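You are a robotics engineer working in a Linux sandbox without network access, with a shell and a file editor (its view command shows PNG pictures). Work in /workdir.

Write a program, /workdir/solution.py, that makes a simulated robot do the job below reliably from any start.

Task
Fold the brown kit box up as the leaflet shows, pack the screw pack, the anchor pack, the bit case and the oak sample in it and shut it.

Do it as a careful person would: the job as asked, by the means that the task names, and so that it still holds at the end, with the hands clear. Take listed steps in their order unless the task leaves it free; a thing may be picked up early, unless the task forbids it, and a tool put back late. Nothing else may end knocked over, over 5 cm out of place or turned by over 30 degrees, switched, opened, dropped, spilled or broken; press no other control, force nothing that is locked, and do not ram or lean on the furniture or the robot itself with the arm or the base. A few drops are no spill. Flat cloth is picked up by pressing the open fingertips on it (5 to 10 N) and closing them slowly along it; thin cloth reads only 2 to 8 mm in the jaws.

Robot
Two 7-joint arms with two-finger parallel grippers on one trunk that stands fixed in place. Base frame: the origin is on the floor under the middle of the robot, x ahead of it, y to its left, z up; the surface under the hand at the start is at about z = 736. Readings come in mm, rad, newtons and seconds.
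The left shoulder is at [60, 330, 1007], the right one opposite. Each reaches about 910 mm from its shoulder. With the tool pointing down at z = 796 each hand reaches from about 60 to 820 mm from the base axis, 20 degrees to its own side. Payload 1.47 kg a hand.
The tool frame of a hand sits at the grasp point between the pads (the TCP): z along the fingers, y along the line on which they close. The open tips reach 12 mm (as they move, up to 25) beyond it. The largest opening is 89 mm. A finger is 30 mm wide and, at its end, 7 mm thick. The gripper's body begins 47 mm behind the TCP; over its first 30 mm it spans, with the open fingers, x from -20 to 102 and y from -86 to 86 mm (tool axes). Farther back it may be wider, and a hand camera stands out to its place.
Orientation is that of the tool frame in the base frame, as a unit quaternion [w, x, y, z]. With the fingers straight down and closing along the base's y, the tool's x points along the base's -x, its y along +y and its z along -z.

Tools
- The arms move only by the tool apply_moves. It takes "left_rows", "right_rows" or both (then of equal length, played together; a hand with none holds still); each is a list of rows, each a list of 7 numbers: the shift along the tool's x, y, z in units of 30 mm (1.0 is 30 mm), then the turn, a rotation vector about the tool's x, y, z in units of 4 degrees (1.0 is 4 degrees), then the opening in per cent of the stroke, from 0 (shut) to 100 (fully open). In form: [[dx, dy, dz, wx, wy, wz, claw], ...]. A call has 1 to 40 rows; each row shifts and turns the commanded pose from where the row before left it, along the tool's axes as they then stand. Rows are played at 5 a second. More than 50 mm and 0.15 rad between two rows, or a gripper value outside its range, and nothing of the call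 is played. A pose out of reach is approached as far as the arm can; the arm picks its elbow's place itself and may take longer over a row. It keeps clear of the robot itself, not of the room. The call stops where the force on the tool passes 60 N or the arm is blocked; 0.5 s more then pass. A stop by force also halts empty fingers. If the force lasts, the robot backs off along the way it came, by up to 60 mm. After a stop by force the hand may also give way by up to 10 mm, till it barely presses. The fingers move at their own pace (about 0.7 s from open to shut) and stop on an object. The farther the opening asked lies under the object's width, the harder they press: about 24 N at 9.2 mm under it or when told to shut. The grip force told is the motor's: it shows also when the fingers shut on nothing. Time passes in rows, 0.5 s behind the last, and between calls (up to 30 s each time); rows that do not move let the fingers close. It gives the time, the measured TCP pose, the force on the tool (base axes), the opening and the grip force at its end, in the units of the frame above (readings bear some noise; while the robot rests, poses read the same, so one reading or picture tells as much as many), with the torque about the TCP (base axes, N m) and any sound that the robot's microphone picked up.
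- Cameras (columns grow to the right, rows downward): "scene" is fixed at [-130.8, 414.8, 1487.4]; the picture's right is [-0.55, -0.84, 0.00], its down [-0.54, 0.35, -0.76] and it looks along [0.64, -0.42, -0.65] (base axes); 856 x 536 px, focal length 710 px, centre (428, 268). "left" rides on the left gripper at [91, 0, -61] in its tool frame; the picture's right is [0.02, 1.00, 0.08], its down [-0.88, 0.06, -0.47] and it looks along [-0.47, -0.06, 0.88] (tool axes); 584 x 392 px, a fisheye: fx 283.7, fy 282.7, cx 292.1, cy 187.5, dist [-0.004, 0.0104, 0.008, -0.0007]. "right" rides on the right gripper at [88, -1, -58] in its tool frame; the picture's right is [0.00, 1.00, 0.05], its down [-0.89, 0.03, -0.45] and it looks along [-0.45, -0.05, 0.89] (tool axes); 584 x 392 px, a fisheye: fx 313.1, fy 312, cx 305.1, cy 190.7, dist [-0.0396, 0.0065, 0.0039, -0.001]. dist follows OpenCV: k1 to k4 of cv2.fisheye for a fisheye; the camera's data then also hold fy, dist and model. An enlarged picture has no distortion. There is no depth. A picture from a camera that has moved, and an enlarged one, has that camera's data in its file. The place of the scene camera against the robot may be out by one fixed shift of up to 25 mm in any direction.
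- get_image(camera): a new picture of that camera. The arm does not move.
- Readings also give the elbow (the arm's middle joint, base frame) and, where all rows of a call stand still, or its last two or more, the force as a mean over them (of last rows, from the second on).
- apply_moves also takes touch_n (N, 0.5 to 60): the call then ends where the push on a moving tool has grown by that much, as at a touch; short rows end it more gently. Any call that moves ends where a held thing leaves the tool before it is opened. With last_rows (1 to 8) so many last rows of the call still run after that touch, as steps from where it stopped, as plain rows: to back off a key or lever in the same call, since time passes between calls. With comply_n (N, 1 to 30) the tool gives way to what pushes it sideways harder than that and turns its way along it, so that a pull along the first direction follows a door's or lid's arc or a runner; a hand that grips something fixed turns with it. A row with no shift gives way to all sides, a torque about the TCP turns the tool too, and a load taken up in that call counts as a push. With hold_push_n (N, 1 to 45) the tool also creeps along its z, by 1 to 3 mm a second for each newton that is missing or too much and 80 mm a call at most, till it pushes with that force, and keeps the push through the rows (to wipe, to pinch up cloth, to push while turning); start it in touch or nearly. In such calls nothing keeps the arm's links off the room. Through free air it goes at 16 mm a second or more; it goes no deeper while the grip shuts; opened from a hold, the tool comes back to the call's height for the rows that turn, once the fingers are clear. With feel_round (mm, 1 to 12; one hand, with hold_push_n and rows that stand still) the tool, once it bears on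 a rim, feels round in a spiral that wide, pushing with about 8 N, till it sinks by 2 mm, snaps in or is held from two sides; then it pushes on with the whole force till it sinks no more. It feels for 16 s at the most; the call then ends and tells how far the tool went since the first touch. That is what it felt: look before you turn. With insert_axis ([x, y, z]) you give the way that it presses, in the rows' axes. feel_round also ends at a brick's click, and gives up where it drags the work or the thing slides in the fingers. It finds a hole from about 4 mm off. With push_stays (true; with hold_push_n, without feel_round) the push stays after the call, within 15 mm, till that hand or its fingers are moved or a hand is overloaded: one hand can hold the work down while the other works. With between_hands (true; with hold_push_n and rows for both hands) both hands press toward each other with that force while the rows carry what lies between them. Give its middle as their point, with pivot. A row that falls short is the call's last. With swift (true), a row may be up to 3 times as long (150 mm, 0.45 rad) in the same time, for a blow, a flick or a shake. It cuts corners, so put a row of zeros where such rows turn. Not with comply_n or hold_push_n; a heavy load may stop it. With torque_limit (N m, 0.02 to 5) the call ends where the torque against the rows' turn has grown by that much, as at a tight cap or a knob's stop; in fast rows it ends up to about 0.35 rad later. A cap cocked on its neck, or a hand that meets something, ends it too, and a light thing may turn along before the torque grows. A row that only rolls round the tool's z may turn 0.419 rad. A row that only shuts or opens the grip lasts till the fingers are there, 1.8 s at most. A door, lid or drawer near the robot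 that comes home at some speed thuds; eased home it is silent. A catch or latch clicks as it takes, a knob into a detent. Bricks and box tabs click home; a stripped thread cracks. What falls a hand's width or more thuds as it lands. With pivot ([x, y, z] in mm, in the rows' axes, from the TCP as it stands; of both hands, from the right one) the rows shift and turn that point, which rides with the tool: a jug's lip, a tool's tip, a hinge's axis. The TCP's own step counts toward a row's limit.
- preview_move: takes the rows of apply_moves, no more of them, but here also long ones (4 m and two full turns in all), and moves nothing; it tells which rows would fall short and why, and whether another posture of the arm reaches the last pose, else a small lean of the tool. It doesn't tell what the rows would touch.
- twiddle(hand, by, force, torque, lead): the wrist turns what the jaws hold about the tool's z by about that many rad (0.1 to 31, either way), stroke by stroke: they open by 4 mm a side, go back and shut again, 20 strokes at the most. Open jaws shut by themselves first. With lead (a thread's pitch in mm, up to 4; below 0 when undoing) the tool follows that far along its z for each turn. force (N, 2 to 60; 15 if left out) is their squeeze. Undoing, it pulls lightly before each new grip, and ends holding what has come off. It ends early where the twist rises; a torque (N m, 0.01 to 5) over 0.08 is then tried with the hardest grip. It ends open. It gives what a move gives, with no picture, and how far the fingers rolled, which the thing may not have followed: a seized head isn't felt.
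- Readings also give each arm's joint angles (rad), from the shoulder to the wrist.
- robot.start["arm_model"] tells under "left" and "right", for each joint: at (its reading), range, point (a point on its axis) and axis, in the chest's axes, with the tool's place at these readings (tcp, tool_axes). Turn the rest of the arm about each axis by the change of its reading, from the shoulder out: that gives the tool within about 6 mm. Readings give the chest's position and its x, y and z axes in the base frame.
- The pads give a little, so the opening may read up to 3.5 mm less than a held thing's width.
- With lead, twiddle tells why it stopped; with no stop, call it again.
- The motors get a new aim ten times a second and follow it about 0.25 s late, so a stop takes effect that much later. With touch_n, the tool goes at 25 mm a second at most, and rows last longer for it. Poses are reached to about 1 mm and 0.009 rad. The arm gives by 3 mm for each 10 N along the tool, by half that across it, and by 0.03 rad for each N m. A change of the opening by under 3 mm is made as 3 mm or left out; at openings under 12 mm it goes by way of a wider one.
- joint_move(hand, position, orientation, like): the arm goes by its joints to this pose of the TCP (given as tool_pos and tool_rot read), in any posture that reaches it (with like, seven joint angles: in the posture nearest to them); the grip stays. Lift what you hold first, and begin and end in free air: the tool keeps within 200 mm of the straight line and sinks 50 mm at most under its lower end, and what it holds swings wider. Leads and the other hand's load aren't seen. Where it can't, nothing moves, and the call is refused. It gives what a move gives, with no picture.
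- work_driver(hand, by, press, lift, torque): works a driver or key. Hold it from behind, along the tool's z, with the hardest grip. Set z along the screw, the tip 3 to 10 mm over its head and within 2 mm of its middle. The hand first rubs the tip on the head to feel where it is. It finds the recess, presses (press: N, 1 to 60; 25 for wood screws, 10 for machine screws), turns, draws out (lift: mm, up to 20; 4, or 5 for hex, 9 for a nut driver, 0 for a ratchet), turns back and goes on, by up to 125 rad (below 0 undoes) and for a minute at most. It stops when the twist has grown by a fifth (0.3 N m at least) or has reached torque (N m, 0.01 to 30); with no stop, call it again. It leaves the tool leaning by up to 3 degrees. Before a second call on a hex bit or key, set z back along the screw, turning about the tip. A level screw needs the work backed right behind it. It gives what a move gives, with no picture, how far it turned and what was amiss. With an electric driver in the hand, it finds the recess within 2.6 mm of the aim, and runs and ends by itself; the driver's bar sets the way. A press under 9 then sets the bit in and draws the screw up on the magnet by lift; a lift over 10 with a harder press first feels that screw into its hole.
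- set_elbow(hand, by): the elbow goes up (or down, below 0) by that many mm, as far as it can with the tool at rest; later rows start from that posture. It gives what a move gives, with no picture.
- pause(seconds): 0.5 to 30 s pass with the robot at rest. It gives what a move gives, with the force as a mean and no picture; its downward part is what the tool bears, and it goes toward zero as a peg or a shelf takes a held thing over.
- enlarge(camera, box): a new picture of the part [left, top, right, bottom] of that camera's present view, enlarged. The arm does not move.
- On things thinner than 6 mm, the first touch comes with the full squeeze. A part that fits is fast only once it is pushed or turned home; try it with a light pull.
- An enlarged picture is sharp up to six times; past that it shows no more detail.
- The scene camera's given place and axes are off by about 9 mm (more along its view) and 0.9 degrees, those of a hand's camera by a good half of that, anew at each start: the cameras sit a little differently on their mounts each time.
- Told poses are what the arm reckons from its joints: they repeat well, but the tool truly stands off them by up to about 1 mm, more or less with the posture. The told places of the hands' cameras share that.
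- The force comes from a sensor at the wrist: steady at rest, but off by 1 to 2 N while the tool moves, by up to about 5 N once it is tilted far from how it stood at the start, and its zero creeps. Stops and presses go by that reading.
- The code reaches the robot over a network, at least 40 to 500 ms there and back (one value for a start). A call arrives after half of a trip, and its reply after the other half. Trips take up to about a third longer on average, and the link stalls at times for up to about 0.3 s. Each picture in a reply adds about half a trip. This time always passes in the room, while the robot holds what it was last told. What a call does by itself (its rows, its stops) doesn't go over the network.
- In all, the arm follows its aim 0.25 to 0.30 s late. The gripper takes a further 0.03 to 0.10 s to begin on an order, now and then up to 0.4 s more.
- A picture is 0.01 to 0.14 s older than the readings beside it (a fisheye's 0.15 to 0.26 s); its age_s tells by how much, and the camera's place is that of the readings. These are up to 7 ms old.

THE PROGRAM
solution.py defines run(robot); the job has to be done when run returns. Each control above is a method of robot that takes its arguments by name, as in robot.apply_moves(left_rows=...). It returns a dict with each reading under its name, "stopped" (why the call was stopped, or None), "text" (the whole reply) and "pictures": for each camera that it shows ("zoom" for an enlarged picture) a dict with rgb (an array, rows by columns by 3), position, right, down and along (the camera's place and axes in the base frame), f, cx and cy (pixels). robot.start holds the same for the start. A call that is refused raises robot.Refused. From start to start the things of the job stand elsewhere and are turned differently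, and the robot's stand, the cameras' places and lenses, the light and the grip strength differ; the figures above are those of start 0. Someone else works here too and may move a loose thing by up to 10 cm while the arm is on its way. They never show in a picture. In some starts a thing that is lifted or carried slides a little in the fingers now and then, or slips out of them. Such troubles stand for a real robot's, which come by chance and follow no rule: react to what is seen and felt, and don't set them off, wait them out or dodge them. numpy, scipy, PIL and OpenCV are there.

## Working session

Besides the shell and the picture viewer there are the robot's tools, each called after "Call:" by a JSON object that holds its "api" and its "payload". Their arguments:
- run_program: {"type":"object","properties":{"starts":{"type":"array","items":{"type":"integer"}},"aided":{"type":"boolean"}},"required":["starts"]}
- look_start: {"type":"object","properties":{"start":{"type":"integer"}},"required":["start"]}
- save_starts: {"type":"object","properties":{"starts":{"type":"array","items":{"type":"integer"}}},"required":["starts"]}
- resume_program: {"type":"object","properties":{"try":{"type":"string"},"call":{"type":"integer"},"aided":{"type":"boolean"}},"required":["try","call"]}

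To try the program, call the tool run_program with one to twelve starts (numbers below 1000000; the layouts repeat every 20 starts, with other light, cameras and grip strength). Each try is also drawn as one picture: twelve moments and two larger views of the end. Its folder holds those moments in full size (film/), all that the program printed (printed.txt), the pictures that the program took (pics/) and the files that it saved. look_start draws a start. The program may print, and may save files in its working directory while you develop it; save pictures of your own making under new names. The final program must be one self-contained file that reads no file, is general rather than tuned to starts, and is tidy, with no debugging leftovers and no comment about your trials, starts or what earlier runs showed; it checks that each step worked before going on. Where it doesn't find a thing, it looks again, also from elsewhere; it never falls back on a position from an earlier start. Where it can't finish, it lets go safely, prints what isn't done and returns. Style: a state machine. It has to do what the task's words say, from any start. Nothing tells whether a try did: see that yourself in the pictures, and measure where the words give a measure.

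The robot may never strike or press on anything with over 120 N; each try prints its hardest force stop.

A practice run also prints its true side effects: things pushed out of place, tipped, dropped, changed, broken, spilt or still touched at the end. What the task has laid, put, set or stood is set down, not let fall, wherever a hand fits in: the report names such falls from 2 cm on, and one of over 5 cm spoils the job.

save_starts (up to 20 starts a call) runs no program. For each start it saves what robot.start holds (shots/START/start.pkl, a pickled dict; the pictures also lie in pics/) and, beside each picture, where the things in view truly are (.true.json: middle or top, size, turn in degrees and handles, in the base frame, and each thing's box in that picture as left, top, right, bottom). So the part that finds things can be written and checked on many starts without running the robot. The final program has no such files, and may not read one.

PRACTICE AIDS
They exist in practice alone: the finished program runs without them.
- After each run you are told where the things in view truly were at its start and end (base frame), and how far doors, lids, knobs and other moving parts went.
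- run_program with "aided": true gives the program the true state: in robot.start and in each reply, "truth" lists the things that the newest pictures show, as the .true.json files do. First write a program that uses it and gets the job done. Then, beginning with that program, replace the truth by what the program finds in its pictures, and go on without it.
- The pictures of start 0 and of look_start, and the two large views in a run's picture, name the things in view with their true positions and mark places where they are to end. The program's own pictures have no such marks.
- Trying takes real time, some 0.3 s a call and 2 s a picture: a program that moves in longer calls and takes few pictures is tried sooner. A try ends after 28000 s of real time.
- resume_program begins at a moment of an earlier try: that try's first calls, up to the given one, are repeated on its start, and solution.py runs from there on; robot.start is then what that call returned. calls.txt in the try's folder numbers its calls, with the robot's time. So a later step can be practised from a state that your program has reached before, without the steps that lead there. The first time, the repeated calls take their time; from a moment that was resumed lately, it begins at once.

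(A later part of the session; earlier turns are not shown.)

```bash
cd /workdir && wc -l src/*.py && dev/s 059 . 170 | head -120
```

```text
   80 src/a_base.py
  119 src/b_model.py
  320 src/c_vision.py
  298 src/d_robot.py
  653 src/e_job.py
   43 src/z_run.py
 1513 total
# runs/059_start203
== survey call 0 t 0 
1 jump:5 joint_move 
2 jump:5 joint_move 
3 look_with_both:4 F [450.2 279.5 1010.1] f[0 0 0] w0 el245 B [450.8 -179.2 1010.4] f[0 0 0] w0 
4 look_with_both:4 elbow 15 5 
5 look_with_both:5 get_image 
6 look_with_both:5 get_image 
7 look_with_both:4 F [479.5 276.8 985. ] f[0 -1 0] w0 B [480.2 -176.9 985.1] f[0 0 0] w0 
8 look_with_both:4 F [510.2 269.8 960.3] f[0 -1 -1] w0 B [509.2 -170.6 959.8] f[0 0 0] w0 
9 look_with_both:5 get_image 
10 look_with_both:5 get_image 
 fit share 0.77 sp 0.78 at [484.9 91.3 192. ] z=747 w=208 d=168 h=45
11 look_with_both:4 F [502.5 228.1 918.4] f[0 0 0] w0 B [502.8 -145.4 917.9] f[0 0 0] w0 
12 look_with_both:4 F [497. 182.1 877. ] f[0 1 0] w0 B [497.4 -117. 877.1] f[0 0 0] w0 
13 look_with_both:5 get_image 
14 look_with_both:5 get_image 
 fit share 0.76 sp 0.24 at [484.9 91.4 192.1] z=747 w=208 d=168 h=45
15 survey:19 F [0.7 -39.8 14.1] f[0 0 0] w0 E[-1 1 -1]-0 
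16 survey:20 F [0.7 -39.8 2.4] f[0 0 0] w0 E[-1 1 -1]-0 
17 survey:23 F [0.4 -124.8 150.4] f[0 0 0] w0 E[-1 1 -1]-0 
 fit share 0.76 sp 0.17 at [485. 91.3 192.1] z=746 w=208 d=168 h=45
== fold_far_side call 17 t 35 E[-1 1 0]-0 
18 hold:10 B [0.7 52. 84.9] f[0 0 0] w62 E[-1 1 0]-0 
19 hold:11 B [-0.5 52.5 19.8] f[0 0 0] w62 E[-1 1 0]-0 
20 hold:12 B [-1. 52.7 11.5] f[0 0 1] w62 E[-1 0 0]-0 
21 locate:4 F [0.5 -124.8 149.9] f[0 0 0] w0 E[-1 0 0]-0 
22 locate:5 get_image E[-1 0 0]-0 
 fit share 0.70 sp 0.15 at [485.5 91.7 192. ] 
23 pry:3 F [-111.1 -31.1 83.7] f[0 0 0] w89 E[-2 0 0]-0 
24 pry:4 F [-111.5 -29.6 11.9] f[0 0 0] w89 E[-2 0 0]-0 
25 pry:7 F [-111.8 -29.5 4.7] f[1 0 2] w89 E[-2 0 0]-0 
26 pry:9 F [-81.4 -29.7 4.8] f[-2 -1 3] w89 E[21 6 0]3 
27 pry:11 F [-69.7 -29.6 32.9] f[0 0 0] w89 E[23 7 0]3 
28 pry:13 F [-89. -29.9 8.9] f[0 0 0] w89 E[23 7 0]3 
29 pry:7 F [-89.3 -29.6 5.2] f[1 0 1] w89 E[23 7 0]3 
30 pry:9 F [-53.4 -30. 4.8] f[-2 -1 2] w89 E[47 17 0]8 
31 pry:11 F [-41.6 -29.7 33.7] f[0 0 0] w89 E[49 19 0]8 
32 pry:13 F [-60.9 -30.1 9. ] f[-1 0 1] w89 E[49 19 0]8 
33 pry:7 F [-61.2 -30. 4.8] f[0 -1 2] w89 E[49 19 0]8 
34 pry:9 F [-23.9 -30.3 4.6] f[-2 -1 3] w89 E[72 32 0]14 
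35 pry:11 F [-12.6 -29.8 33.6] f[0 0 0] w89 E[74 34 0]15 
36 pry:13 F [-30.4 -31.2 8.3] f[0 0 0] w89 E[74 34 0]15 
37 pry:7 F [-31.5 -30.6 5.2] f[0 0 0] w89 E[74 34 0]15 
38 pry:9 F [10. -30.6 4.8] f[-2 0 2] w89 E[96 56 0]24 
39 pry:11 F [21.4 -30.7 33. ] f[0 0 0] w89 E[98 58 0]25 
40 pry:13 F [2.5 -29.9 9.3] f[0 0 0] w89 E[98 58 0]25 
!! TROUBLE fold_far_side the edge of the card did not lift
41 state:10 get_image E[98 58 0]25 
42 state:10 get_image E[98 58 0]25 
== END call 42 t 86 E[98 58 0]25 
# runs/059_start204
== survey call 0 t 0 
1 jump:5 joint_move 
2 jump:5 joint_move 
3 look_with_both:4 F [450.2 280.5 1009.8] f[0 0 0] w0 el247 B [449.7 -180.1 1010.6] f[0 0 0] w0 
4 look_with_both:4 elbow 24 5 
5 look_with_both:5 get_image 
6 look_with_both:5 get_image 
7 look_with_both:4 F [480.1 276.3 985.1] f[0 0 0] w0 B [480.2 -176.8 985.5] f[0 0 0] w0 
8 look_with_both:4 F [509.5 269.6 960.2] f[0 0 0] w0 B [510.8 -169.8 959.9] f[0 0 0] w0 
9 look_with_both:5 get_image 
10 look_with_both:5 get_image 
 fit share 0.97 sp 0.59 at [631.9 -71.8 2.5] z=747 w=198 d=150 h=50
11 look_with_both:4 F [534.1 205.4 917.5] f[0 0 0] w0 B [534.7 -168.5 918.9] f[0 0 0] w0 
12 look_with_both:4 F [559.3 138.2 876.5] f[0 0 0] w0 B [559.7 -162.2 877.3] f[0 0 0] w0 
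13 look_with_both:5 get_image 
14 look_with_both:5 get_image 
 fit share 0.97 sp 0.19 at [632.1 -71.3 2.6] z=746 w=198 d=149 h=50
15 survey:19 F [0.4 -39.7 14.8] f[0 0 0] w0 E[-1 0 0]0 
16 survey:20 F [0. -39.9 3.1] f[0 0 1] w0 E[-1 0 0]0 
17 survey:23 F [0.1 -124.6 150.2] f[0 0 0] w0 E[-1 0 0]0 
 fit share 0.97 sp 0.16 at [632. -71.3 2.6] z=747 w=198 d=149 h=50
== fold_far_side call 17 t 37 E[-1 0 -1]0 
18 drag:14 B [-31.6 239.5 107. ] f[0 1 0] w44 F [-0.3 -132.3 116.7] f[0 0 0] w45 E[-1 0 -1]0 
19 drag:14 B [0.4 266.2 94.9] f[0 0 0] w89 F [-0.4 -140.2 94.6] f[0 0 0] w88 E[-1 0 -1]0 
20 drag:15 B [-0.1 267.3 12.3] f[0 0 0] w89 F [0.2 -140.2 11.7] f[0 0 0] w88 E[-1 0 -1]0 
21 drag:16 F [0.5 -139.7 4.8] f[0 0 1] w88 E[-1 0 -1]0 
22 drag:16 B [-0.2 267. 5.6] f[0 0 1] w89 E[-1 0 -1]0 
23 drag:20 B [-48.8 252.9 5.3] f[0 -1 2] w89 F [-67.3 -150.7 4.9] f[0 1 1] w88 E[-61 -12 -1]-3 
24 drag:23 B [0.5 266.7 105.3] f[0 0 0] w89 F [0. -139.7 105.1] f[0 0 0] w88 E[0 0 -1]0 
25 drag:24 B [0.4 195.4 122.6] f[0 0 0] w44 F [-0.4 -132. 121.6] f[0 0 0] w45 E[0 0 -1]0 
26 drag:24 B [-0.3 125.3 150.1] f[0 0 0] w0 F [-0.3 -124.9 149.8] f[0 0 0] w0 E[0 0 -1]0 
27 locate:4 F [0.5 -125.6 149.5] f[0 0 0] w0 E[0 0 -1]0 
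28 locate:5 get_image E[0 0 -1]0 
 fit share 0.97 sp 0.15 at [572.4 -85.8 0.1] 
29 hold:10 B [-0.2 42.9 84.2] f[0 0 0] w62 E[0 0 -1]-0 
30 hold:11 B [-0.2 41.9 20.7] f[0 0 0] w62 el-48 E[0 0 -1]-0 
31 hold:12 B [0.8 42.7 12.1] f[0 1 0] w62 el-48 E[0 0 -1]-0 
32 locate:4 F [-0.2 -124.6 149.4] f[0 0 0] w0 E[0 0 -1]-0 
33 locate:5 get_image E[0 0 -1]-0 
 fit share 0.90 sp 0.15 at [572.5 -86. 0. ] 
34 pry:3 F [111.4 -31.8 86. ] f[0 -1 1] w89 E[0 0 -1]-0 
35 pry:4 F [110.2 -28.8 10.4] f[0 0 -1] w89 E[0 0 -1]-0 
36 pry:7 F [111.7 -29.1 4.8] f[-1 0 1] w89 E[0 0 -1]-0 
37 pry:9 F [78.3 -29. 4.7] f[1 0 2] w89 E[-24 5 -1]-2 
38 pry:11 F [65.7 -28.6 36.3] f[0 0 0] w89 E[-26 6 -1]-2 
39 pry:13 F [85.1 -30.7 8.6] f[0 0 0] w89 E[-26 6 -1]-2 
40 pry:7 F [85.6 -30.4 4.8] f[-1 -1 1] w89 E[-26 6 -1]-2 
41 pry:9 F [48.5 -30.2 4.7] f[2 0 2] w89 E[-52 14 -1]-6 
42 pry:11 F [36.6 -30.8 36.4] f[0 0 0] w89 E[-54 14 -1]-6 
43 pry:13 F [54.9 -29.5 8.3] f[0 0 0] w89 E[-54 14 -1]-6 
44 pry:7 F [55.2 -29.5 5. ] f[0 0 0] w89 E[-54 14 -1]-6 
45 pry:9 F [17. -29.2 4.6] f[2 0 2] w89 E[-81 26 -1]-10 
46 pry:11 F [4.8 -29.6 36.3] f[0 0 0] w89 E[-82 26 -1]-11 
47 pry:13 F [24.4 -30.1 8.5] f[0 0 0] w89 E[-82 26 -1]-11 
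48 pry:7 F [24.6 -29.8 4.9] f[-1 0 1] w89 E[-82 26 -1]-11 
49 pry:9 F [-18.2 -29.9 4.9] f[1 -1 2] w89 E[-111 41 -1]-17 
50 pry:11 F [-31. -29.9 36.6] f[0 0 0] w89 E[-113 42 -1]-17 
51 pry:13 F [-11.3 -29.9 9. ] f[0 0 0] w89 E[-113 42 -1]-17 
!! TROUBLE fold_far_side the edge of the card did not lift
52 state:10 get_image E[-113 42 -1]-17 
53 state:10 get_image E[-113 42 -1]-17 
== END call 53 t 114 E[-113 42 -1]-17 
# runs/059_start209
== survey call 0 t 0 
1 jump:5 joint_move 
2 jump:5 joint_move 
3 look_with_both:4 F [449.7 279.8 1009.9] f[0 0 0] w0 el247 B [450.4 -180.3 1010. ] f[0 0 0] w0 
4 look_with_both:4 elbow 32 6 
```

```bash
cd /workdir && cat src/d_robot.py
```

```text
# ---------------------------------------------------------------- moving

STROKE, FINGER_WIDTH = 0.888, 30
WRIST_TO_TCP, WRIST_OFFSET, ARM_LENGTH = 247, 76, 649
CRUISE_HEIGHT, CRUISE_REACH = 245, 600
FREE_AIR = {'step': 40, 'swing': 8, 'elbow': 60}

Goal = namedtuple('Goal', 'frame claw', defaults=(None, None))


def tip_length(opening):
    """How far the fingertips reach beyond the TCP at this opening."""
    return 25.3 - 0.00266 * (opening - 19) ** 2


def pointing(camera, lean=(0, 0)):
    """Tool axes: fingers down, the camera on the given side, the wrist leaning along `lean` by its length."""
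    side, lean = unit(vec(*camera)), vec(*lean)
    axes = np.column_stack([side, np.cross(side, Z), -Z])
    return turn(np.cross(Z, lean), norm(lean)) @ axes if norm(lean) > 1e-6 else axes


def tool_at(tip, axes, claw=0, pad=None):
    """The goal with the point between the fingertips at `tip`, or else the end of the pad on the side `pad`."""
    origin = vec(*tip) - axes[:, 2] * tip_length(claw * STROKE)
    if pad is not None:
        origin -= axes[:, 1] * np.sign(axes[:, 1] @ pad) * claw * STROKE / 2
    return Goal(Frame(origin, axes), claw)


SHUT_FINGERS = np.array([(x, y * (4.5 + 0.06 * z), -z) for x in (-15, 15) for y in SIDES for z in range(44)])


def against(crease, along, normal, axes, radius, length):
    """The goal with the shut fingers against the back of a panel of this length, their tip `radius` from its crease."""
    a, b = (SHUT_FINGERS @ axes.T @ np.column_stack([along, normal])).T
    tips = SHUT_FINGERS[:, 2] == 0
    shift = radius - a[tips][np.argmax(b[tips])]
    return tool_at(crease + along * shift - normal * (b[a + shift < length].max() + CARD / 2), axes)


class Link:
    """The robot's controls, its newest readings and the cameras' mounts."""

    def __init__(self, robot):
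        self.robot = robot
        self.readings = dict(robot.start)
        self.mounts = {camera: np.zeros(6) for camera in ('left', 'right', 'scene')}
        self.clicks = 0

    def call(self, control, **arguments):
        try:
            reply = getattr(self.robot, control)(**arguments)
        except self.robot.Refused as refusal:
            raise Trouble(f'the robot refused a move ({refusal})')
        self.readings.update(reply)
        self.clicks += sum(line.count('click') for line in reply['text'].split('\n') if line.startswith('heard'))
        return reply

    def look(self, camera):
        return View(camera, self.call('get_image', camera=camera)['pictures'][camera], self.mounts[camera])

    def move(self, paths, step=20, swing=7, wait=0, elbow=150, **options):
        """Take each hand through its goals, in step with the other.  Tells whether a touch ended the move.

        Long turns are made in parts, and an elbow that has swung aside by more than `elbow` is raised after each."""
        rows, stages = {hand: [] for hand in paths}, []
        now = {hand: Goal(hand.pose, hand.claw) for hand in paths}
        for stage, goals in enumerate(zip(*paths.values())):
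            goals = {hand: Goal(goal.frame or now[hand].frame, now[hand].claw if goal.claw is None else goal.claw)
                     for hand, goal in zip(paths, goals)}
            changes = {hand: now[hand].frame.inverse() * goals[hand].frame for hand in paths}
            turns = {hand: Rotation.from_matrix(changes[hand].axes).as_rotvec() for hand in paths}
            count = int(max(max(norm(changes[hand].origin) / step, np.degrees(norm(turns[hand])) / swing)
                            for hand in paths)) + 1
            for hand in paths:
                for i in range(count):
                    shift = changes[hand].origin @ cv2.Rodrigues(turns[hand] * i / count)[0] / count
                    claw = np.interp(i + 1, (0, count), (now[hand].claw, goals[hand].claw))
                    rows[hand].append([*shift / 30, *np.degrees(turns[hand]) / count / 4, np.clip(claw, 0, 100)])
            stages += [stage] * count
            now = goals
        stages += stages[-1:] * wait
        rows = {hand: np.array(rows[hand] + [[0] * 6 + [now[hand].claw]] * wait, float) for hand in paths}

        turning = 4 * np.max([np.linalg.norm(rows[hand][:, 3:6], axis=1) for hand in paths], axis=0)
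        first = 0
        while first < len(stages):
            end = first + min(40, int(np.sum(np.cumsum(turning[first:]) < 48)))
            reply = self.call('apply_moves', **{f'{hand.name}_rows': rows[hand][first:end].tolist() for hand in paths}, **options)
            stop, row = reply['stopped'], re.search(r'stopped in row (\d+)', reply['text'])
            first = min(end, first + int(row[1])) if stop and row else end
            for hand in paths:
                hand.claw = float(rows[hand][first - 1, 6])
            if stop and 'left the tool' in stop:
                rest = {hand: goals[stages[first - 1]:] for hand, goals in paths.items()}
                return self.move(rest, step, swing, wait, elbow, **options)
            if stop and 'as was asked' in stop:
                return True
            if stop:
                raise Trouble(f'a move was stopped ({stop})')
            for hand in paths:
                hand.raise_elbow(np.inf if options else elbow)
        for hand in paths:
            miss = norm(hand.pose.origin - now[hand].frame.origin)
            if 'hold_push_n' not in options and miss > 16 + 0.5 * norm(hand.force):
                raise Trouble(f'the {hand.name} hand fell {miss:.0f} mm short')
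        return False


class Hand:
    """One arm.  Its goals and directions are given in the frame that `site` returns."""

    def __init__(self, link, name, site):
        self.link, self.name, self.site = link, name, site
        self.side = 1 if name == 'left' else -1
        self.shoulder = vec(60, 330 * self.side, 1007)
        self.claw = float(np.clip(self.width / STROKE, 0, 100))

    @property
    def pose(self):
        w, *xyz = self.link.readings[f'{self.name}_tool_rot']
        return Frame(self.link.readings[f'{self.name}_tool_pos'], Rotation.from_quat([*xyz, w]).as_matrix())

    @property
    def here(self):
        return self.site().inverse() * self.pose

    @property
    def width(self):
        return self.link.readings[f'{self.name}_gripper_width']

    @property
    def force(self):
        return np.asarray(self.link.readings[f'{self.name}_force']) @ self.site().axes

    def tip(self, pad=None):
        return self.here.origin - tool_at((0, 0, 0), self.here.axes, self.width / STROKE, pad).frame.origin

    def shifted(self, *shifts):
        return [Goal(Frame(self.here.origin + vec(*shift), self.here.axes)) for shift in shifts]

    def placed(self, goals):
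        return [Goal(goal.frame and self.site() * goal.frame, goal.claw) for goal in goals]

    def move(self, *goals, **options):
        return self.link.move({self: self.placed(goals)}, **options)

    def jaws(self, claw):
        self.move(Goal(claw=claw))

    def grips(self, thickness):
        return self.claw == 0 and abs(self.width - thickness) < 0.5 * thickness

    def grip_wall(self, tip, axes, thickness):
        """Take hold of an upright wall from above, unless it is held already."""
        if not self.grips(thickness):
            self.travel(tool_at(tip + Z * 95, axes, 65))
            self.move(tool_at(tip, axes, 65), Goal(claw=20), step=25)
            self.jaws(0)
        if not self.grips(thickness):
            raise Trouble('a wall of the box was not gripped')

    def release(self, by=24):
        """Open the fingers a little and draw them back."""
        self.jaws(min(100, (self.width + by) / STROKE))
        self.move(*self.shifted(-70 * self.here.axes[:, 2]), step=25)

    def touch(self, depth, step=3, force=3):
        """Go down by `depth` at most; tells whether something was met."""
        return self.move(*self.shifted(-Z * depth), step=step, touch_n=force)

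    def push(self, direction, force, *goals, **options):
        self.move(*goals, hold_push_n=force, insert_axis=(direction @ self.here.axes).tolist(), **options)

    @property
    def elbow_swing(self):
        """How far the elbow is from the upright plane through the shoulder and the wrist."""
        arm = self.pose.out(-Z * WRIST_TO_TCP) - self.shoulder
        return (self.link.readings[f'{self.name}_elbow'] - self.shoulder) @ unit(np.cross(Z, arm))

    def raise_elbow(self, limit):
        for _ in range(2):
            if abs(self.elbow_swing) > limit:
                self.link.call('set_elbow', hand=self.name, by=150)

    def travel(self, *goals, wait=0):
        self.move(*goals, wait=wait, **FREE_AIR)

    def wrist_turn(self, pose):
        """How far the camera is turned from pointing away from the shoulder, at a pose in the room."""
        return wrap(bearing(pose.axes[:, 0]) - bearing(pose.out(-Z * WRIST_TO_TCP) - self.shoulder))

    def cruise(self, goal):
        """Travel to a goal by way of a height that clears the open lid, turning the wrist within its range."""
        def over(pose):
            arm = (pose.origin - self.shoulder) * (1, 1, 0)
            place = self.shoulder + arm * min(1, CRUISE_REACH / norm(arm))
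            return Frame((*place[:2], max(pose.origin[2], self.site().origin[2] + CRUISE_HEIGHT)), pose.axes)

        first, last = over(self.pose), over(self.site() * goal.frame)
        middle = (first.origin + last.origin) / 2
        camera = bearing(middle - self.shoulder) + (self.wrist_turn(first) + self.wrist_turn(last)) / 2
        way = first, Frame(middle, pointing((cos(camera), sin(camera)))), last
        self.travel(*[Goal(self.site().inverse() * pose) for pose in way], goal, wait=2)

    def jump(self, pose):
        """Go to a pose in the room by the joints, ending with the elbow up."""
        heading = bearing(pose.origin - pose.axes[:, 2] * WRIST_TO_TCP - self.shoulder)
        *xyz, w = Rotation.from_matrix(pose.axes).as_quat().tolist()
        posture = [np.radians(heading), 0.2, 0, 1.5, 0, 1.2, np.radians(wrap(heading - bearing(pose.axes[:, 0])))]
        self.link.call('joint_move', hand=self.name, position=pose.origin.tolist(), orientation=[w, *xyz],
                       like=[float(angle) for angle in posture])

    def reach_left(self, tcp, fingers):
        """How much farther the arm could stretch with the TCP at these places and the fingers along these ways."""
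        arm = tcp - fingers * WRIST_TO_TCP - self.shoulder
        along = np.sum(arm * fingers, axis=-1)
        across = np.linalg.norm(np.cross(arm, fingers), axis=-1)
        return ARM_LENGTH - np.hypot(across - WRIST_OFFSET, along)


# What a step asks of the box's place: (hand, goal) to be reached, (x, y, radius) to be clear, (x, y, radius) of table.
Needs = namedtuple('Needs', 'reach clear table', defaults=((), (), ()))


def choose_place(box, table, needs):
    """The box, slid to the nearest place on the table that meets the needs; the same box if it may stay."""
    straight = 180 * round(box['yaw'] / 180)
    yaws = [box['yaw'], *np.arange(straight - 15, straight + 16, 3)]
    now = np.array([box['x'], box['y'], box['yaw']])
    places = np.array([(box['x'] + x, box['y'] + y, yaw)
                       for x in range(-200, 121, 10) for y in range(-150, 151, 15) for yaw in yaws])

    def carried(points, places):
        points, c, s = np.asarray(points, float), cos(places[:, 2:]), sin(places[:, 2:])
        return np.dstack([places[:, :1] + c * points[:, 0] - s * points[:, 1],
                          places[:, 1:2] + s * points[:, 0] + c * points[:, 1], 0 * c + points[:, 2]])

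    def lack(amounts):
        return np.maximum(amounts, 0).max(axis=1) ** 2

    rim = box.frame.into(box.rim())
    rim = np.unique(np.round(rim[rim[:, 2] < 25] / 5), axis=0) * 5
    travel = np.hypot(*(places[:, :2] - now[:2]).T) + 3 * np.abs(places[:, 2] - now[2])
    cost = 3 * (travel > 0) + travel / 100 + ((places[:, 2] - straight) / 7) ** 2 + ((places[:, 1] + 60 * cos(straight)) / 120) ** 2
    for share in (0.35, 0.7, 1):
        cost += lack(10 * share - table.clearance(carried(rim, now + share * (places - now)))) / 20
    floor = [(s * box['w'] / 2, e * box['d'] / 2, -15) for s in SIDES for e in SIDES]
    for discs, room in ((needs.clear, table.clearance), ([*needs.table, *floor], table.margin)):
        if discs:
            cost += lack(np.array(discs)[:, 2] - room(carried(discs, places))) / 25
    for hand, goal in needs.reach:
        tcp, tips = (carried([goal.frame.out(Z * z)], places) for z in (0, 1))
        cost += lack(25 - hand.reach_left(tcp + Z * box['z'], tips - tcp)) / 25
    best = np.argmin(cost)
    return box.changed(dict(zip(('x', 'y', 'yaw'), places[best]))) if travel[best] > 0 else box



GRIP_HEIGHT = 6
# The room that the open fingers, the gripper's body and its camera take up: two corners each, in the tool's frame.
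HAND_BLOCKS = np.array([((-15, -58, -40), (15, 58, 14)), ((-45, -86, -260), (45, 86, -40)), ((0, -30, -120), (125, 30, -40))])


def crowding(pose, points):
    """How deep any of the points lies in the room that a hand needs at this pose."""
    local = pose.into(points)[:, None]
    return max(0, np.minimum(local - HAND_BLOCKS[:, 0], HAND_BLOCKS[:, 1] - local).min(axis=2).max() + 10)


def choose_grip(hand, thing, obstacles):
    """The open hand's pose across the thing, in the thing's frame: upright and square, where reach and room allow."""
    best = np.inf, None
    for skew in (0, -12, 12, -25, 25):
        for along in (vec(cos(skew), sin(skew)) * s for s in SIDES):
            for lean in (0, 15, 25, 33, 40):
                grip = tool_at(Z * (GRIP_HEIGHT + 8 * sin(lean)), pointing(along, -along * lean), thing['width'] / STROKE).frame
                poses = [thing.frame * grip * Frame(-Z * back) for back in (0, 50, 100)]
                short = max(15 - hand.reach_left(pose.origin, pose.axes[:, 2]) for pose in poses)
                cost = (10 * (lean > 0) + lean / 10 + abs(skew) / 3 + 3 * max(0, short)
                        + max(crowding(pose, obstacles) for pose in poses) / 2
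                        + np.interp(abs(hand.wrist_turn(poses[0])), (0, 140, 170), (0, 3, 100)))
                if cost < best[0]:
                    best = cost, grip
    return best[1]


def choose_spot(hand, table, obstacles):
    """A place on the table, near the hand, where it has room to set a thing down and to grip it from above."""
    spots = table.grid.points[::8, ::8]
    cost = (np.maximum(85 - table.clearance(spots), 0) + np.maximum(70 - table.margin(spots), 0)
            + np.maximum(np.linalg.norm((spots - hand.shoulder)[..., :2], axis=2) - 650, 0)
            + np.linalg.norm((spots - hand.pose.origin)[..., :2], axis=2) / 10)
    cost += np.maximum(140 - np.linalg.norm(spots[..., None, :2] - obstacles[:, :2], axis=3).min(axis=2), 0)
    return spots.reshape(-1, 3)[np.argmin(cost)]
```

```bash
cd /workdir && sed -n 1,330p src/e_job.py
```

```text
# ---------------------------------------------------------------- the job

EARS = [('ear', s, e) for e in SIDES for s in SIDES]
SIDE_WALLS, WINGS = [[(part, s) for s in SIDES] for part in ('side', 'wing')]
LID_PARTS = ['back', 'lid', 'flap', *WINGS]
LID_GRIP = 32
PARK = 260, 250
PLACE_DOUBT = {'x': 15, 'y': 15, 'yaw': 5}


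class Wall:
    """A wall that is raised about its crease by the pad of a hand's outer finger."""

    def __init__(self, hand, crease, away, camera):
        self.hand, self.crease, self.away, self.camera = hand, crease, away, camera

    def pad(self, out, up, lean=6, claw=100):
        tip = self.crease + self.away * out + Z * up
        return tool_at(tip, pointing(self.camera, self.away * lean), claw, self.away)

    def on(self, angle, radius, lean=8, claw=100):
        """The pad against the outer face of the wall when that stands at this angle."""
        out, up = polar(angle, radius) + polar(angle - 90, CARD / 2)
        return self.pad(out, up + CARD / 2, lean, claw)

    def point(self, folds, lengths, outside=0):
        """Where a chain of panels ends that begins with the wall; or a point that far outside its end."""
        out, up = chain(folds, lengths, outside)
        return self.crease + self.away * out + Z * (up + CARD / 2)

    def pinch(self, folds, lengths, claw=0):
        """The fingers along both faces of the last of a chain of panels."""
        return tool_at(self.point(folds, lengths), pointing(self.camera, self.away * (90 - sum(folds))), claw)

    def fork(self, radius, folds, lengths):
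        """One pad on the outer face of the wall, and the other on that of the last of a chain of panels."""
        outer = chain(folds[:1], [radius], CARD / 2)
        span = (chain(folds, lengths, CARD / 2) - outer) * (-1, 1)
        return self.pad(outer[0], outer[1] + CARD / 2, bearing(span), norm(span) / STROKE)

    def arc(self, radius, *angles):
        """Goals that take the pad, from where it is, along an arc like this one."""
        steps = [polar(angle, radius) - polar(angles[0], radius) for angle in angles[1:]]
        return self.hand.shifted(*[self.away * out + Z * up for out, up in steps])

    def pad_distance(self):
        return (self.hand.tip(self.away) - self.crease) @ self.away

    def pry(self, length):
        """Push on the edge of the flat wall and lift it by friction, so that it springs back to just off the table."""
        hand = self.hand
        hand.travel(self.pad(length + 6, 80))
        hand.move(self.pad(length + 6, 7), step=35)
        for force in (12, 14, 16, 18):
            free = hand.force
            hand.touch(hand.tip(self.away)[2] + 5, step=2)
            inward = -6 * self.away - Z * (1 - (hand.force - free)[2] / 3)
            hand.push(-self.away, force, *hand.shifted(inward / 2, inward), wait=6)
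            edge = self.pad_distance()
            hand.move(*self.arc(length, 0, 4, 9, 15, 21, 28, 35, 41), wait=5)
            lifted = norm(hand.force - free) > 1.5
            hand.move(self.pad(edge + 16, length * sin(41)), self.pad(edge + 16, 8), self.pad(edge + 7, 4), step=25)
            if lifted:
                return
        raise Trouble('the edge of the card did not lift')

    def seize(self, length, radius):
        """With the pad under the edge of a flap of this length: lift the flap and grip it `radius` from the crease."""
        hand = self.hand
        hand.move(*[self.on(a, length - 18, lean) for a, lean in ((16, 40), (28, 48), (40, 50))], step=12)
        hand.move(self.on(40, length - 18, 50, 25), self.on(40, radius, 50, 25), self.pinch([40], [radius], 15), step=8)
        hand.jaws(0)
        if not hand.grips(CARD):
            raise Trouble('the card was not gripped')


def polar(angle, radius):
    return radius * np.array([cos(angle), sin(angle)])


def chain(folds, lengths, outside=0):
    """Where a chain of panels ends, as (out, up) from its first crease; or a point that far outside the end."""
    return sum(map(polar, np.cumsum(folds), lengths)) + polar(sum(folds) - 90, outside)


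class Load(namedtuple('Load', 'hand thing grip')):
    """A thing in a hand; `grip` is the hand's pose in the thing's frame."""

    def thing_now(self):
        frame = self.hand.pose * self.grip.inverse()
        return self.thing.changed({**dict(zip('xyz', frame.origin)), 'yaw': bearing(frame.axes[:, 0])})

    def held(self):
        return self.hand.claw == 0 and abs(self.hand.width - self.thing['width']) < 8


class Bench:
    """What is known of the table and what lies on it, and the means of looking at the box and holding it."""

    def __init__(self, robot):
        self.link = Link(robot)
        self.box = self.table = self.holder = None
        self.hands = [Hand(self.link, name, self.site) for name in ('left', 'right')]
        self.front_hand, self.back_hand = self.hands
        self.far = -X
        self.things, self.packed = {}, {}
        self.load = None

    def site(self):
        return self.box.frame if self.box else Frame()

    def end(self, hand):
        """The way from the box's middle to this hand's own end of it."""
        return -Y if hand is self.front_hand else Y

    def together(self, paths, **options):
        self.link.move({hand: hand.placed(goals) for hand, goals in paths.items()}, **options)

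    def note(self, values):
        self.box = self.box.changed(values)

    def look_with_both(self, x, y, spread, z, camera, lean):
        """Pictures from both hands, which stand mirrored about y; the arguments are the left hand's, in the room."""
        goals = {hand: [tool_at((x, y + hand.side * spread, z), pointing(*np.multiply((camera, lean), (1, hand.side))))]
                 for hand in self.hands}
        self.link.move(goals, wait=3, **FREE_AIR)
        return [self.link.look(hand.name) for hand in self.hands]

    def note_things(self, views, names=THINGS):
        sightings = sorted((found for view in views for found in spot_things(view, self.box)), key=lambda found: found[0])
        self.things.update({thing.name: thing for _, thing in sightings if thing.name in set(names) - set(self.packed)})

    def lookout(self, hand, x=0, height=150):
        end = self.end(hand)
        return tool_at(self.far * x + end * 125 + Z * height, pointing(end, end * 8))

    def parked(self, hand):
        return norm(hand.tip() - self.end(hand) * PARK[0] - Z * PARK[1]) < 25

    def park(self, hand):
        if not self.parked(hand):
            hand.cruise(tool_at(self.end(hand) * PARK[0] + Z * PARK[1], pointing(self.far + self.end(hand))))

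    def look(self, hand):
        view = self.link.look(hand.name)
        if self.load:
            view.hide(self.load.thing_now())
        return view

    def recognise(self, views, folds=()):
        """Update the box's place and the angles of the named folds; tells whether it was seen."""
        known = self.box
        loose = [name for name in (*EARS, *SIDE_WALLS) if known[name] > 5 and known['inner'] < 45]
        loose += LID_PARTS if known['back'] > 5 else []
        doubts = {**PLACE_DOUBT, **{name: 6 for name in (*loose, *folds)}}
        for shifts in ({}, {'x': 24, 'y': 24, 'yaw': 6}):
            guess = climb(known, views, {**shifts, **{name: 12 for name in folds}})
            box, share, spread = fit(guess, views, doubts, (10, 6, 4, 3))
            if share > (0.45 if shifts else 0.5) and max(spread['x'], spread['y']) < 1:
                self.note({name: box[name] for name in (*PLACE_DOUBT, *folds)})
                return True
        return False

    def locate(self, hand, *folds):
        """Look at the box with this hand, from several places if need be."""
        views = [self.look(self.other(hand))] if self.parked(self.other(hand)) else []
        for x, height in ((0, 150), (-70, 200), (40, 170)):
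            hand.travel(self.lookout(hand, x, height), wait=2)
            views.append(self.look(hand))
            if self.recognise(views, folds):
                return
        raise Trouble('the box was not seen as expected')

    def other(self, hand):
        return self.back_hand if hand is self.front_hand else self.front_hand

    def drag(self, needs):
        """Slide the blank, lightly held between a pad at either end, until its place meets the needs."""
        for _ in range(3):
            place = choose_place(self.box, self.table, needs)
            if place is self.box:
                return
            self.let_go()
            ends = {}
            for hand, panel in ((self.front_hand, 'inner'), (self.back_hand, 'flap')):
                y = self.box.panels()[panel][1][0 if panel == 'inner' else 1, 1]
                spots = np.array([(x, y, 0) for x in ((0, -15, 15) if panel == 'inner' else (0, -30, 30, -55, 55))])
                finger = [self.box.frame.out(spots + self.end(hand) * 10)]
                room = np.minimum(self.table.clearance(finger), 30) + np.minimum(self.table.margin(finger), 20) / 4
                ends[hand] = Wall(hand, spots[np.argmax(room)], self.end(hand), self.far)
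            self.together({hand: [end.pad(6, 90)] for hand, end in ends.items()}, **FREE_AIR)
            self.together({hand: [end.pad(6, 8)] for hand, end in ends.items()}, step=30)
            heights = {hand: hand.tip(end.away)[2] - 0.6 if hand.touch(13, step=2) else 0 for hand, end in ends.items()}
            shift = self.box.frame.into(place.frame.origin)
            stages = [Frame(shift * t, turn(Z, t * (place['yaw'] - self.box['yaw']))) for t in np.linspace(0, 1, 9)]
            way = [(stages[0], 6), *[(stage, -3.5) for stage in stages], (stages[-1], 5)]
            self.together({hand: [Goal(stage * end.pad(out, heights[hand]).frame) for stage, out in way]
                           for hand, end in ends.items()}, step=10)
            self.box = place
            self.together({hand: hand.shifted(Z * 100) for hand in ends}, step=30)
            self.together({hand: [self.lookout(hand)] for hand in ends}, **FREE_AIR)
            self.locate(self.front_hand)

    def hold(self, hand):
        """Press the floor of the box on the table with this hand's open fingers."""
        if self.holder is hand:
            return
        self.let_go()
        end = self.end(hand)
        spot, lean, claw = (40, 25, 80) if hand is self.front_hand else (self.box['d'] / 2 - 32, 33, 70)
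        if self.box['ear', 1, 1]:
            claw = min(claw, (self.box['w'] - 2 * self.box['h'] - 72) / STROKE)
        above, near = [tool_at(end * spot + Z * z, pointing(end, end * lean), claw) for z in (85, 20)]
        hand.travel(above)
        hand.move(near, step=35)
        if not hand.touch(25, step=4):
            raise Trouble('the floor of the box was not felt')
        hand.push(-Z, 38, wait=7, push_stays=True)
        self.holder = hand
        self.locate(self.other(hand))

    def let_go(self):
        if self.holder:
            self.holder.travel(*self.holder.shifted(Z * 20, Z * 100), self.lookout(self.holder))
        self.holder = None


class Job(Bench):
    """The states of the job.  Each returns when its result is confirmed, or raises Trouble."""

    def survey(self):
        table_z, self.box = 740, None
        for hand in self.hands:
            hand.jump(tool_at((450, 50 + hand.side * 230, table_z + 270), pointing((0, hand.side))).frame)
        views = self.look_with_both(450, 50, 230, table_z + 270, (0, 1), (0, 0))
        views += self.look_with_both(510, 50, 220, table_z + 220, (1, 0), (-22, 0))
        mounts = [self.link.mounts[hand.name] for hand in self.hands]
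        doubts = {**PLACE_DOUBT, 'z': 15, 'w': 15, 'd': 15, 'h': 5}
        box = fit(spot_blank(views, table_z), views, doubts, (16, 16, 10, 6, 4), mounts)[0]
        x, y, z = box.frame.out(Y * 60)
        views += self.look_with_both(min(x, 560), y, 150, z + 130, (0, 1), (0, 10))
        box, share, _ = fit(box, views, doubts, (8, 5, 3, 3), mounts)
        if share < 0.45:
            raise Trouble('the flat box was not found')
        self.box = box
        self.far = X * np.sign(cos(box['yaw']))
        self.front_hand, self.back_hand = self.hands[::-int(self.far[0])]

        hand = self.front_hand
        hand.move(*[tool_at((0, -40, z), pointing(-Y)) for z in (60, 14)], step=30)
        if not hand.touch(22, step=2):
            raise Trouble('the flat box was not felt')
        felt = box.changed({'z': box['z'] + hand.tip()[2] - CARD})
        hand.travel(*hand.shifted(Z * 30), self.lookout(hand))
        self.box = fit(felt, views, {**doubts, 'z': 0.2}, (4, 3, 3), mounts)[0]
        self.note_things(views)
        self.table = TableMap(views, self.box, self.things)

    def side_wall(self, away):
        return Wall(self.front_hand, away * self.box['w'] / 2 - Y * 30, away, -Y)

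    def fold_side(self, away):
        w, _, h = self.box.size
        hand, name = self.front_hand, ('side', int(away[0]))
        wall = self.side_wall(away)
        edge = away[0] * (w / 2 + h)
        self.drag(Needs([(hand, wall.pad(h + 16, 80))], [(edge, y, 50) for y in (-50, 0)], [(edge + away[0] * 10, -30, 25)]))
        self.hold(self.back_hand)
        if self.box[name] < 10:
            wall.pry(h)
            free = hand.force
            hand.push(-away, 6, wait=7)
            wall.crease += away * (wall.pad_distance() - (h - 3))
            hand.push(-away, 6, *wall.arc(h, 14, 20, 27, 34, 41, 49, 57, 65), step=10)
        else:
            hand.travel(wall.pad(h + 10, 80), wall.pad(h + 10, 5))
            free = hand.force
            hand.move(wall.pad(h - 8, 5), *[wall.on(a, h - 10) for a in (20, 40, 60)], step=10)
        hand.move(wall.on(80, h - 10), *[wall.on(a, h - 12) for a in (95, 110, 122, 132)], step=12)
        hand.move(wall.on(134, h - 12), wait=25)
        resisted = norm(hand.force - free) > 1.2
        hand.move(wall.on(110, h - 10), wall.on(80, h - 10), wall.pad(35, h - 5), wall.pad(35, 80))
        if not resisted:
            raise Trouble('a side wall did not fold')
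        self.note({name: 78})
        self.locate(hand)

    def fold_far_side(self):
        self.fold_side(self.far)

    def fold_near_side(self):
        self.fold_side(-self.far)

    def fold_ears(self, hand, angle, wait, rest):
        w, d, h = self.box.size
        end = self.end(hand)

        def behind(s, a, radius=36, z=15):
            along, normal = end * cos(a) - s * X * sin(a), end * sin(a) + s * X * cos(a)
            crease = s * X * (w / 2 + 1) + end * (d / 2 - 3)
            tip = crease + radius * along + normal * (CARD / 2 + np.abs(normal) @ (5, 14, 0)) + Z * (z + 7 * max(0, sin(a)))
            return tool_at(tip, pointing(end, 10 * (X * normal[0] + end)))

        self.drag(Needs([(hand, behind(s, -40, 40, 75)) for s in SIDES],
                        [(self.far[0] * (w / 2 + 40), e * (d / 2 + 35), 45) for e in SIDES] + [(0, -d / 2 - 2 * h - 15, 35)]))
        self.hold(self.other(hand))
        ears = [('ear', s, int(end[1])) for s in SIDES]
        for s, ear in zip(SIDES, ears):
            if self.box[ear] < rest - 25:
                hand.move(behind(s, -40, 40, 75), behind(s, -40, 40), step=40)
                hand.move(*[behind(s, a) for a in (*range(-20, 60, 20), *range(60, angle, 15), angle)], step=15, wait=wait)
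                hand.move(*[behind(s, a) for a in (110, 85, 60)], behind(s, 60, z=80))
                self.note({ear: rest})
        self.locate(hand, *ears)
        if min(self.box[ear] for ear in ears) < rest - 25:
            raise Trouble('an ear did not stay folded in')

    def fold_back_ears(self):
        self.fold_ears(self.back_hand, 162, 15, 88)

    def fold_front_ears(self):
        self.fold_ears(self.front_hand, 154, 0, 82)

    def front_wall(self):
        return Wall(self.front_hand, -Y * self.box['d'] / 2, -Y, self.far)

    def crease_inner_wall(self):
        """Fold the inner wall over the flat front wall once, so that it later rolls without bending that wall."""
        self.hold(self.back_hand)
        hand, wall, h = self.front_hand, self.front_wall(), self.box['h']
```

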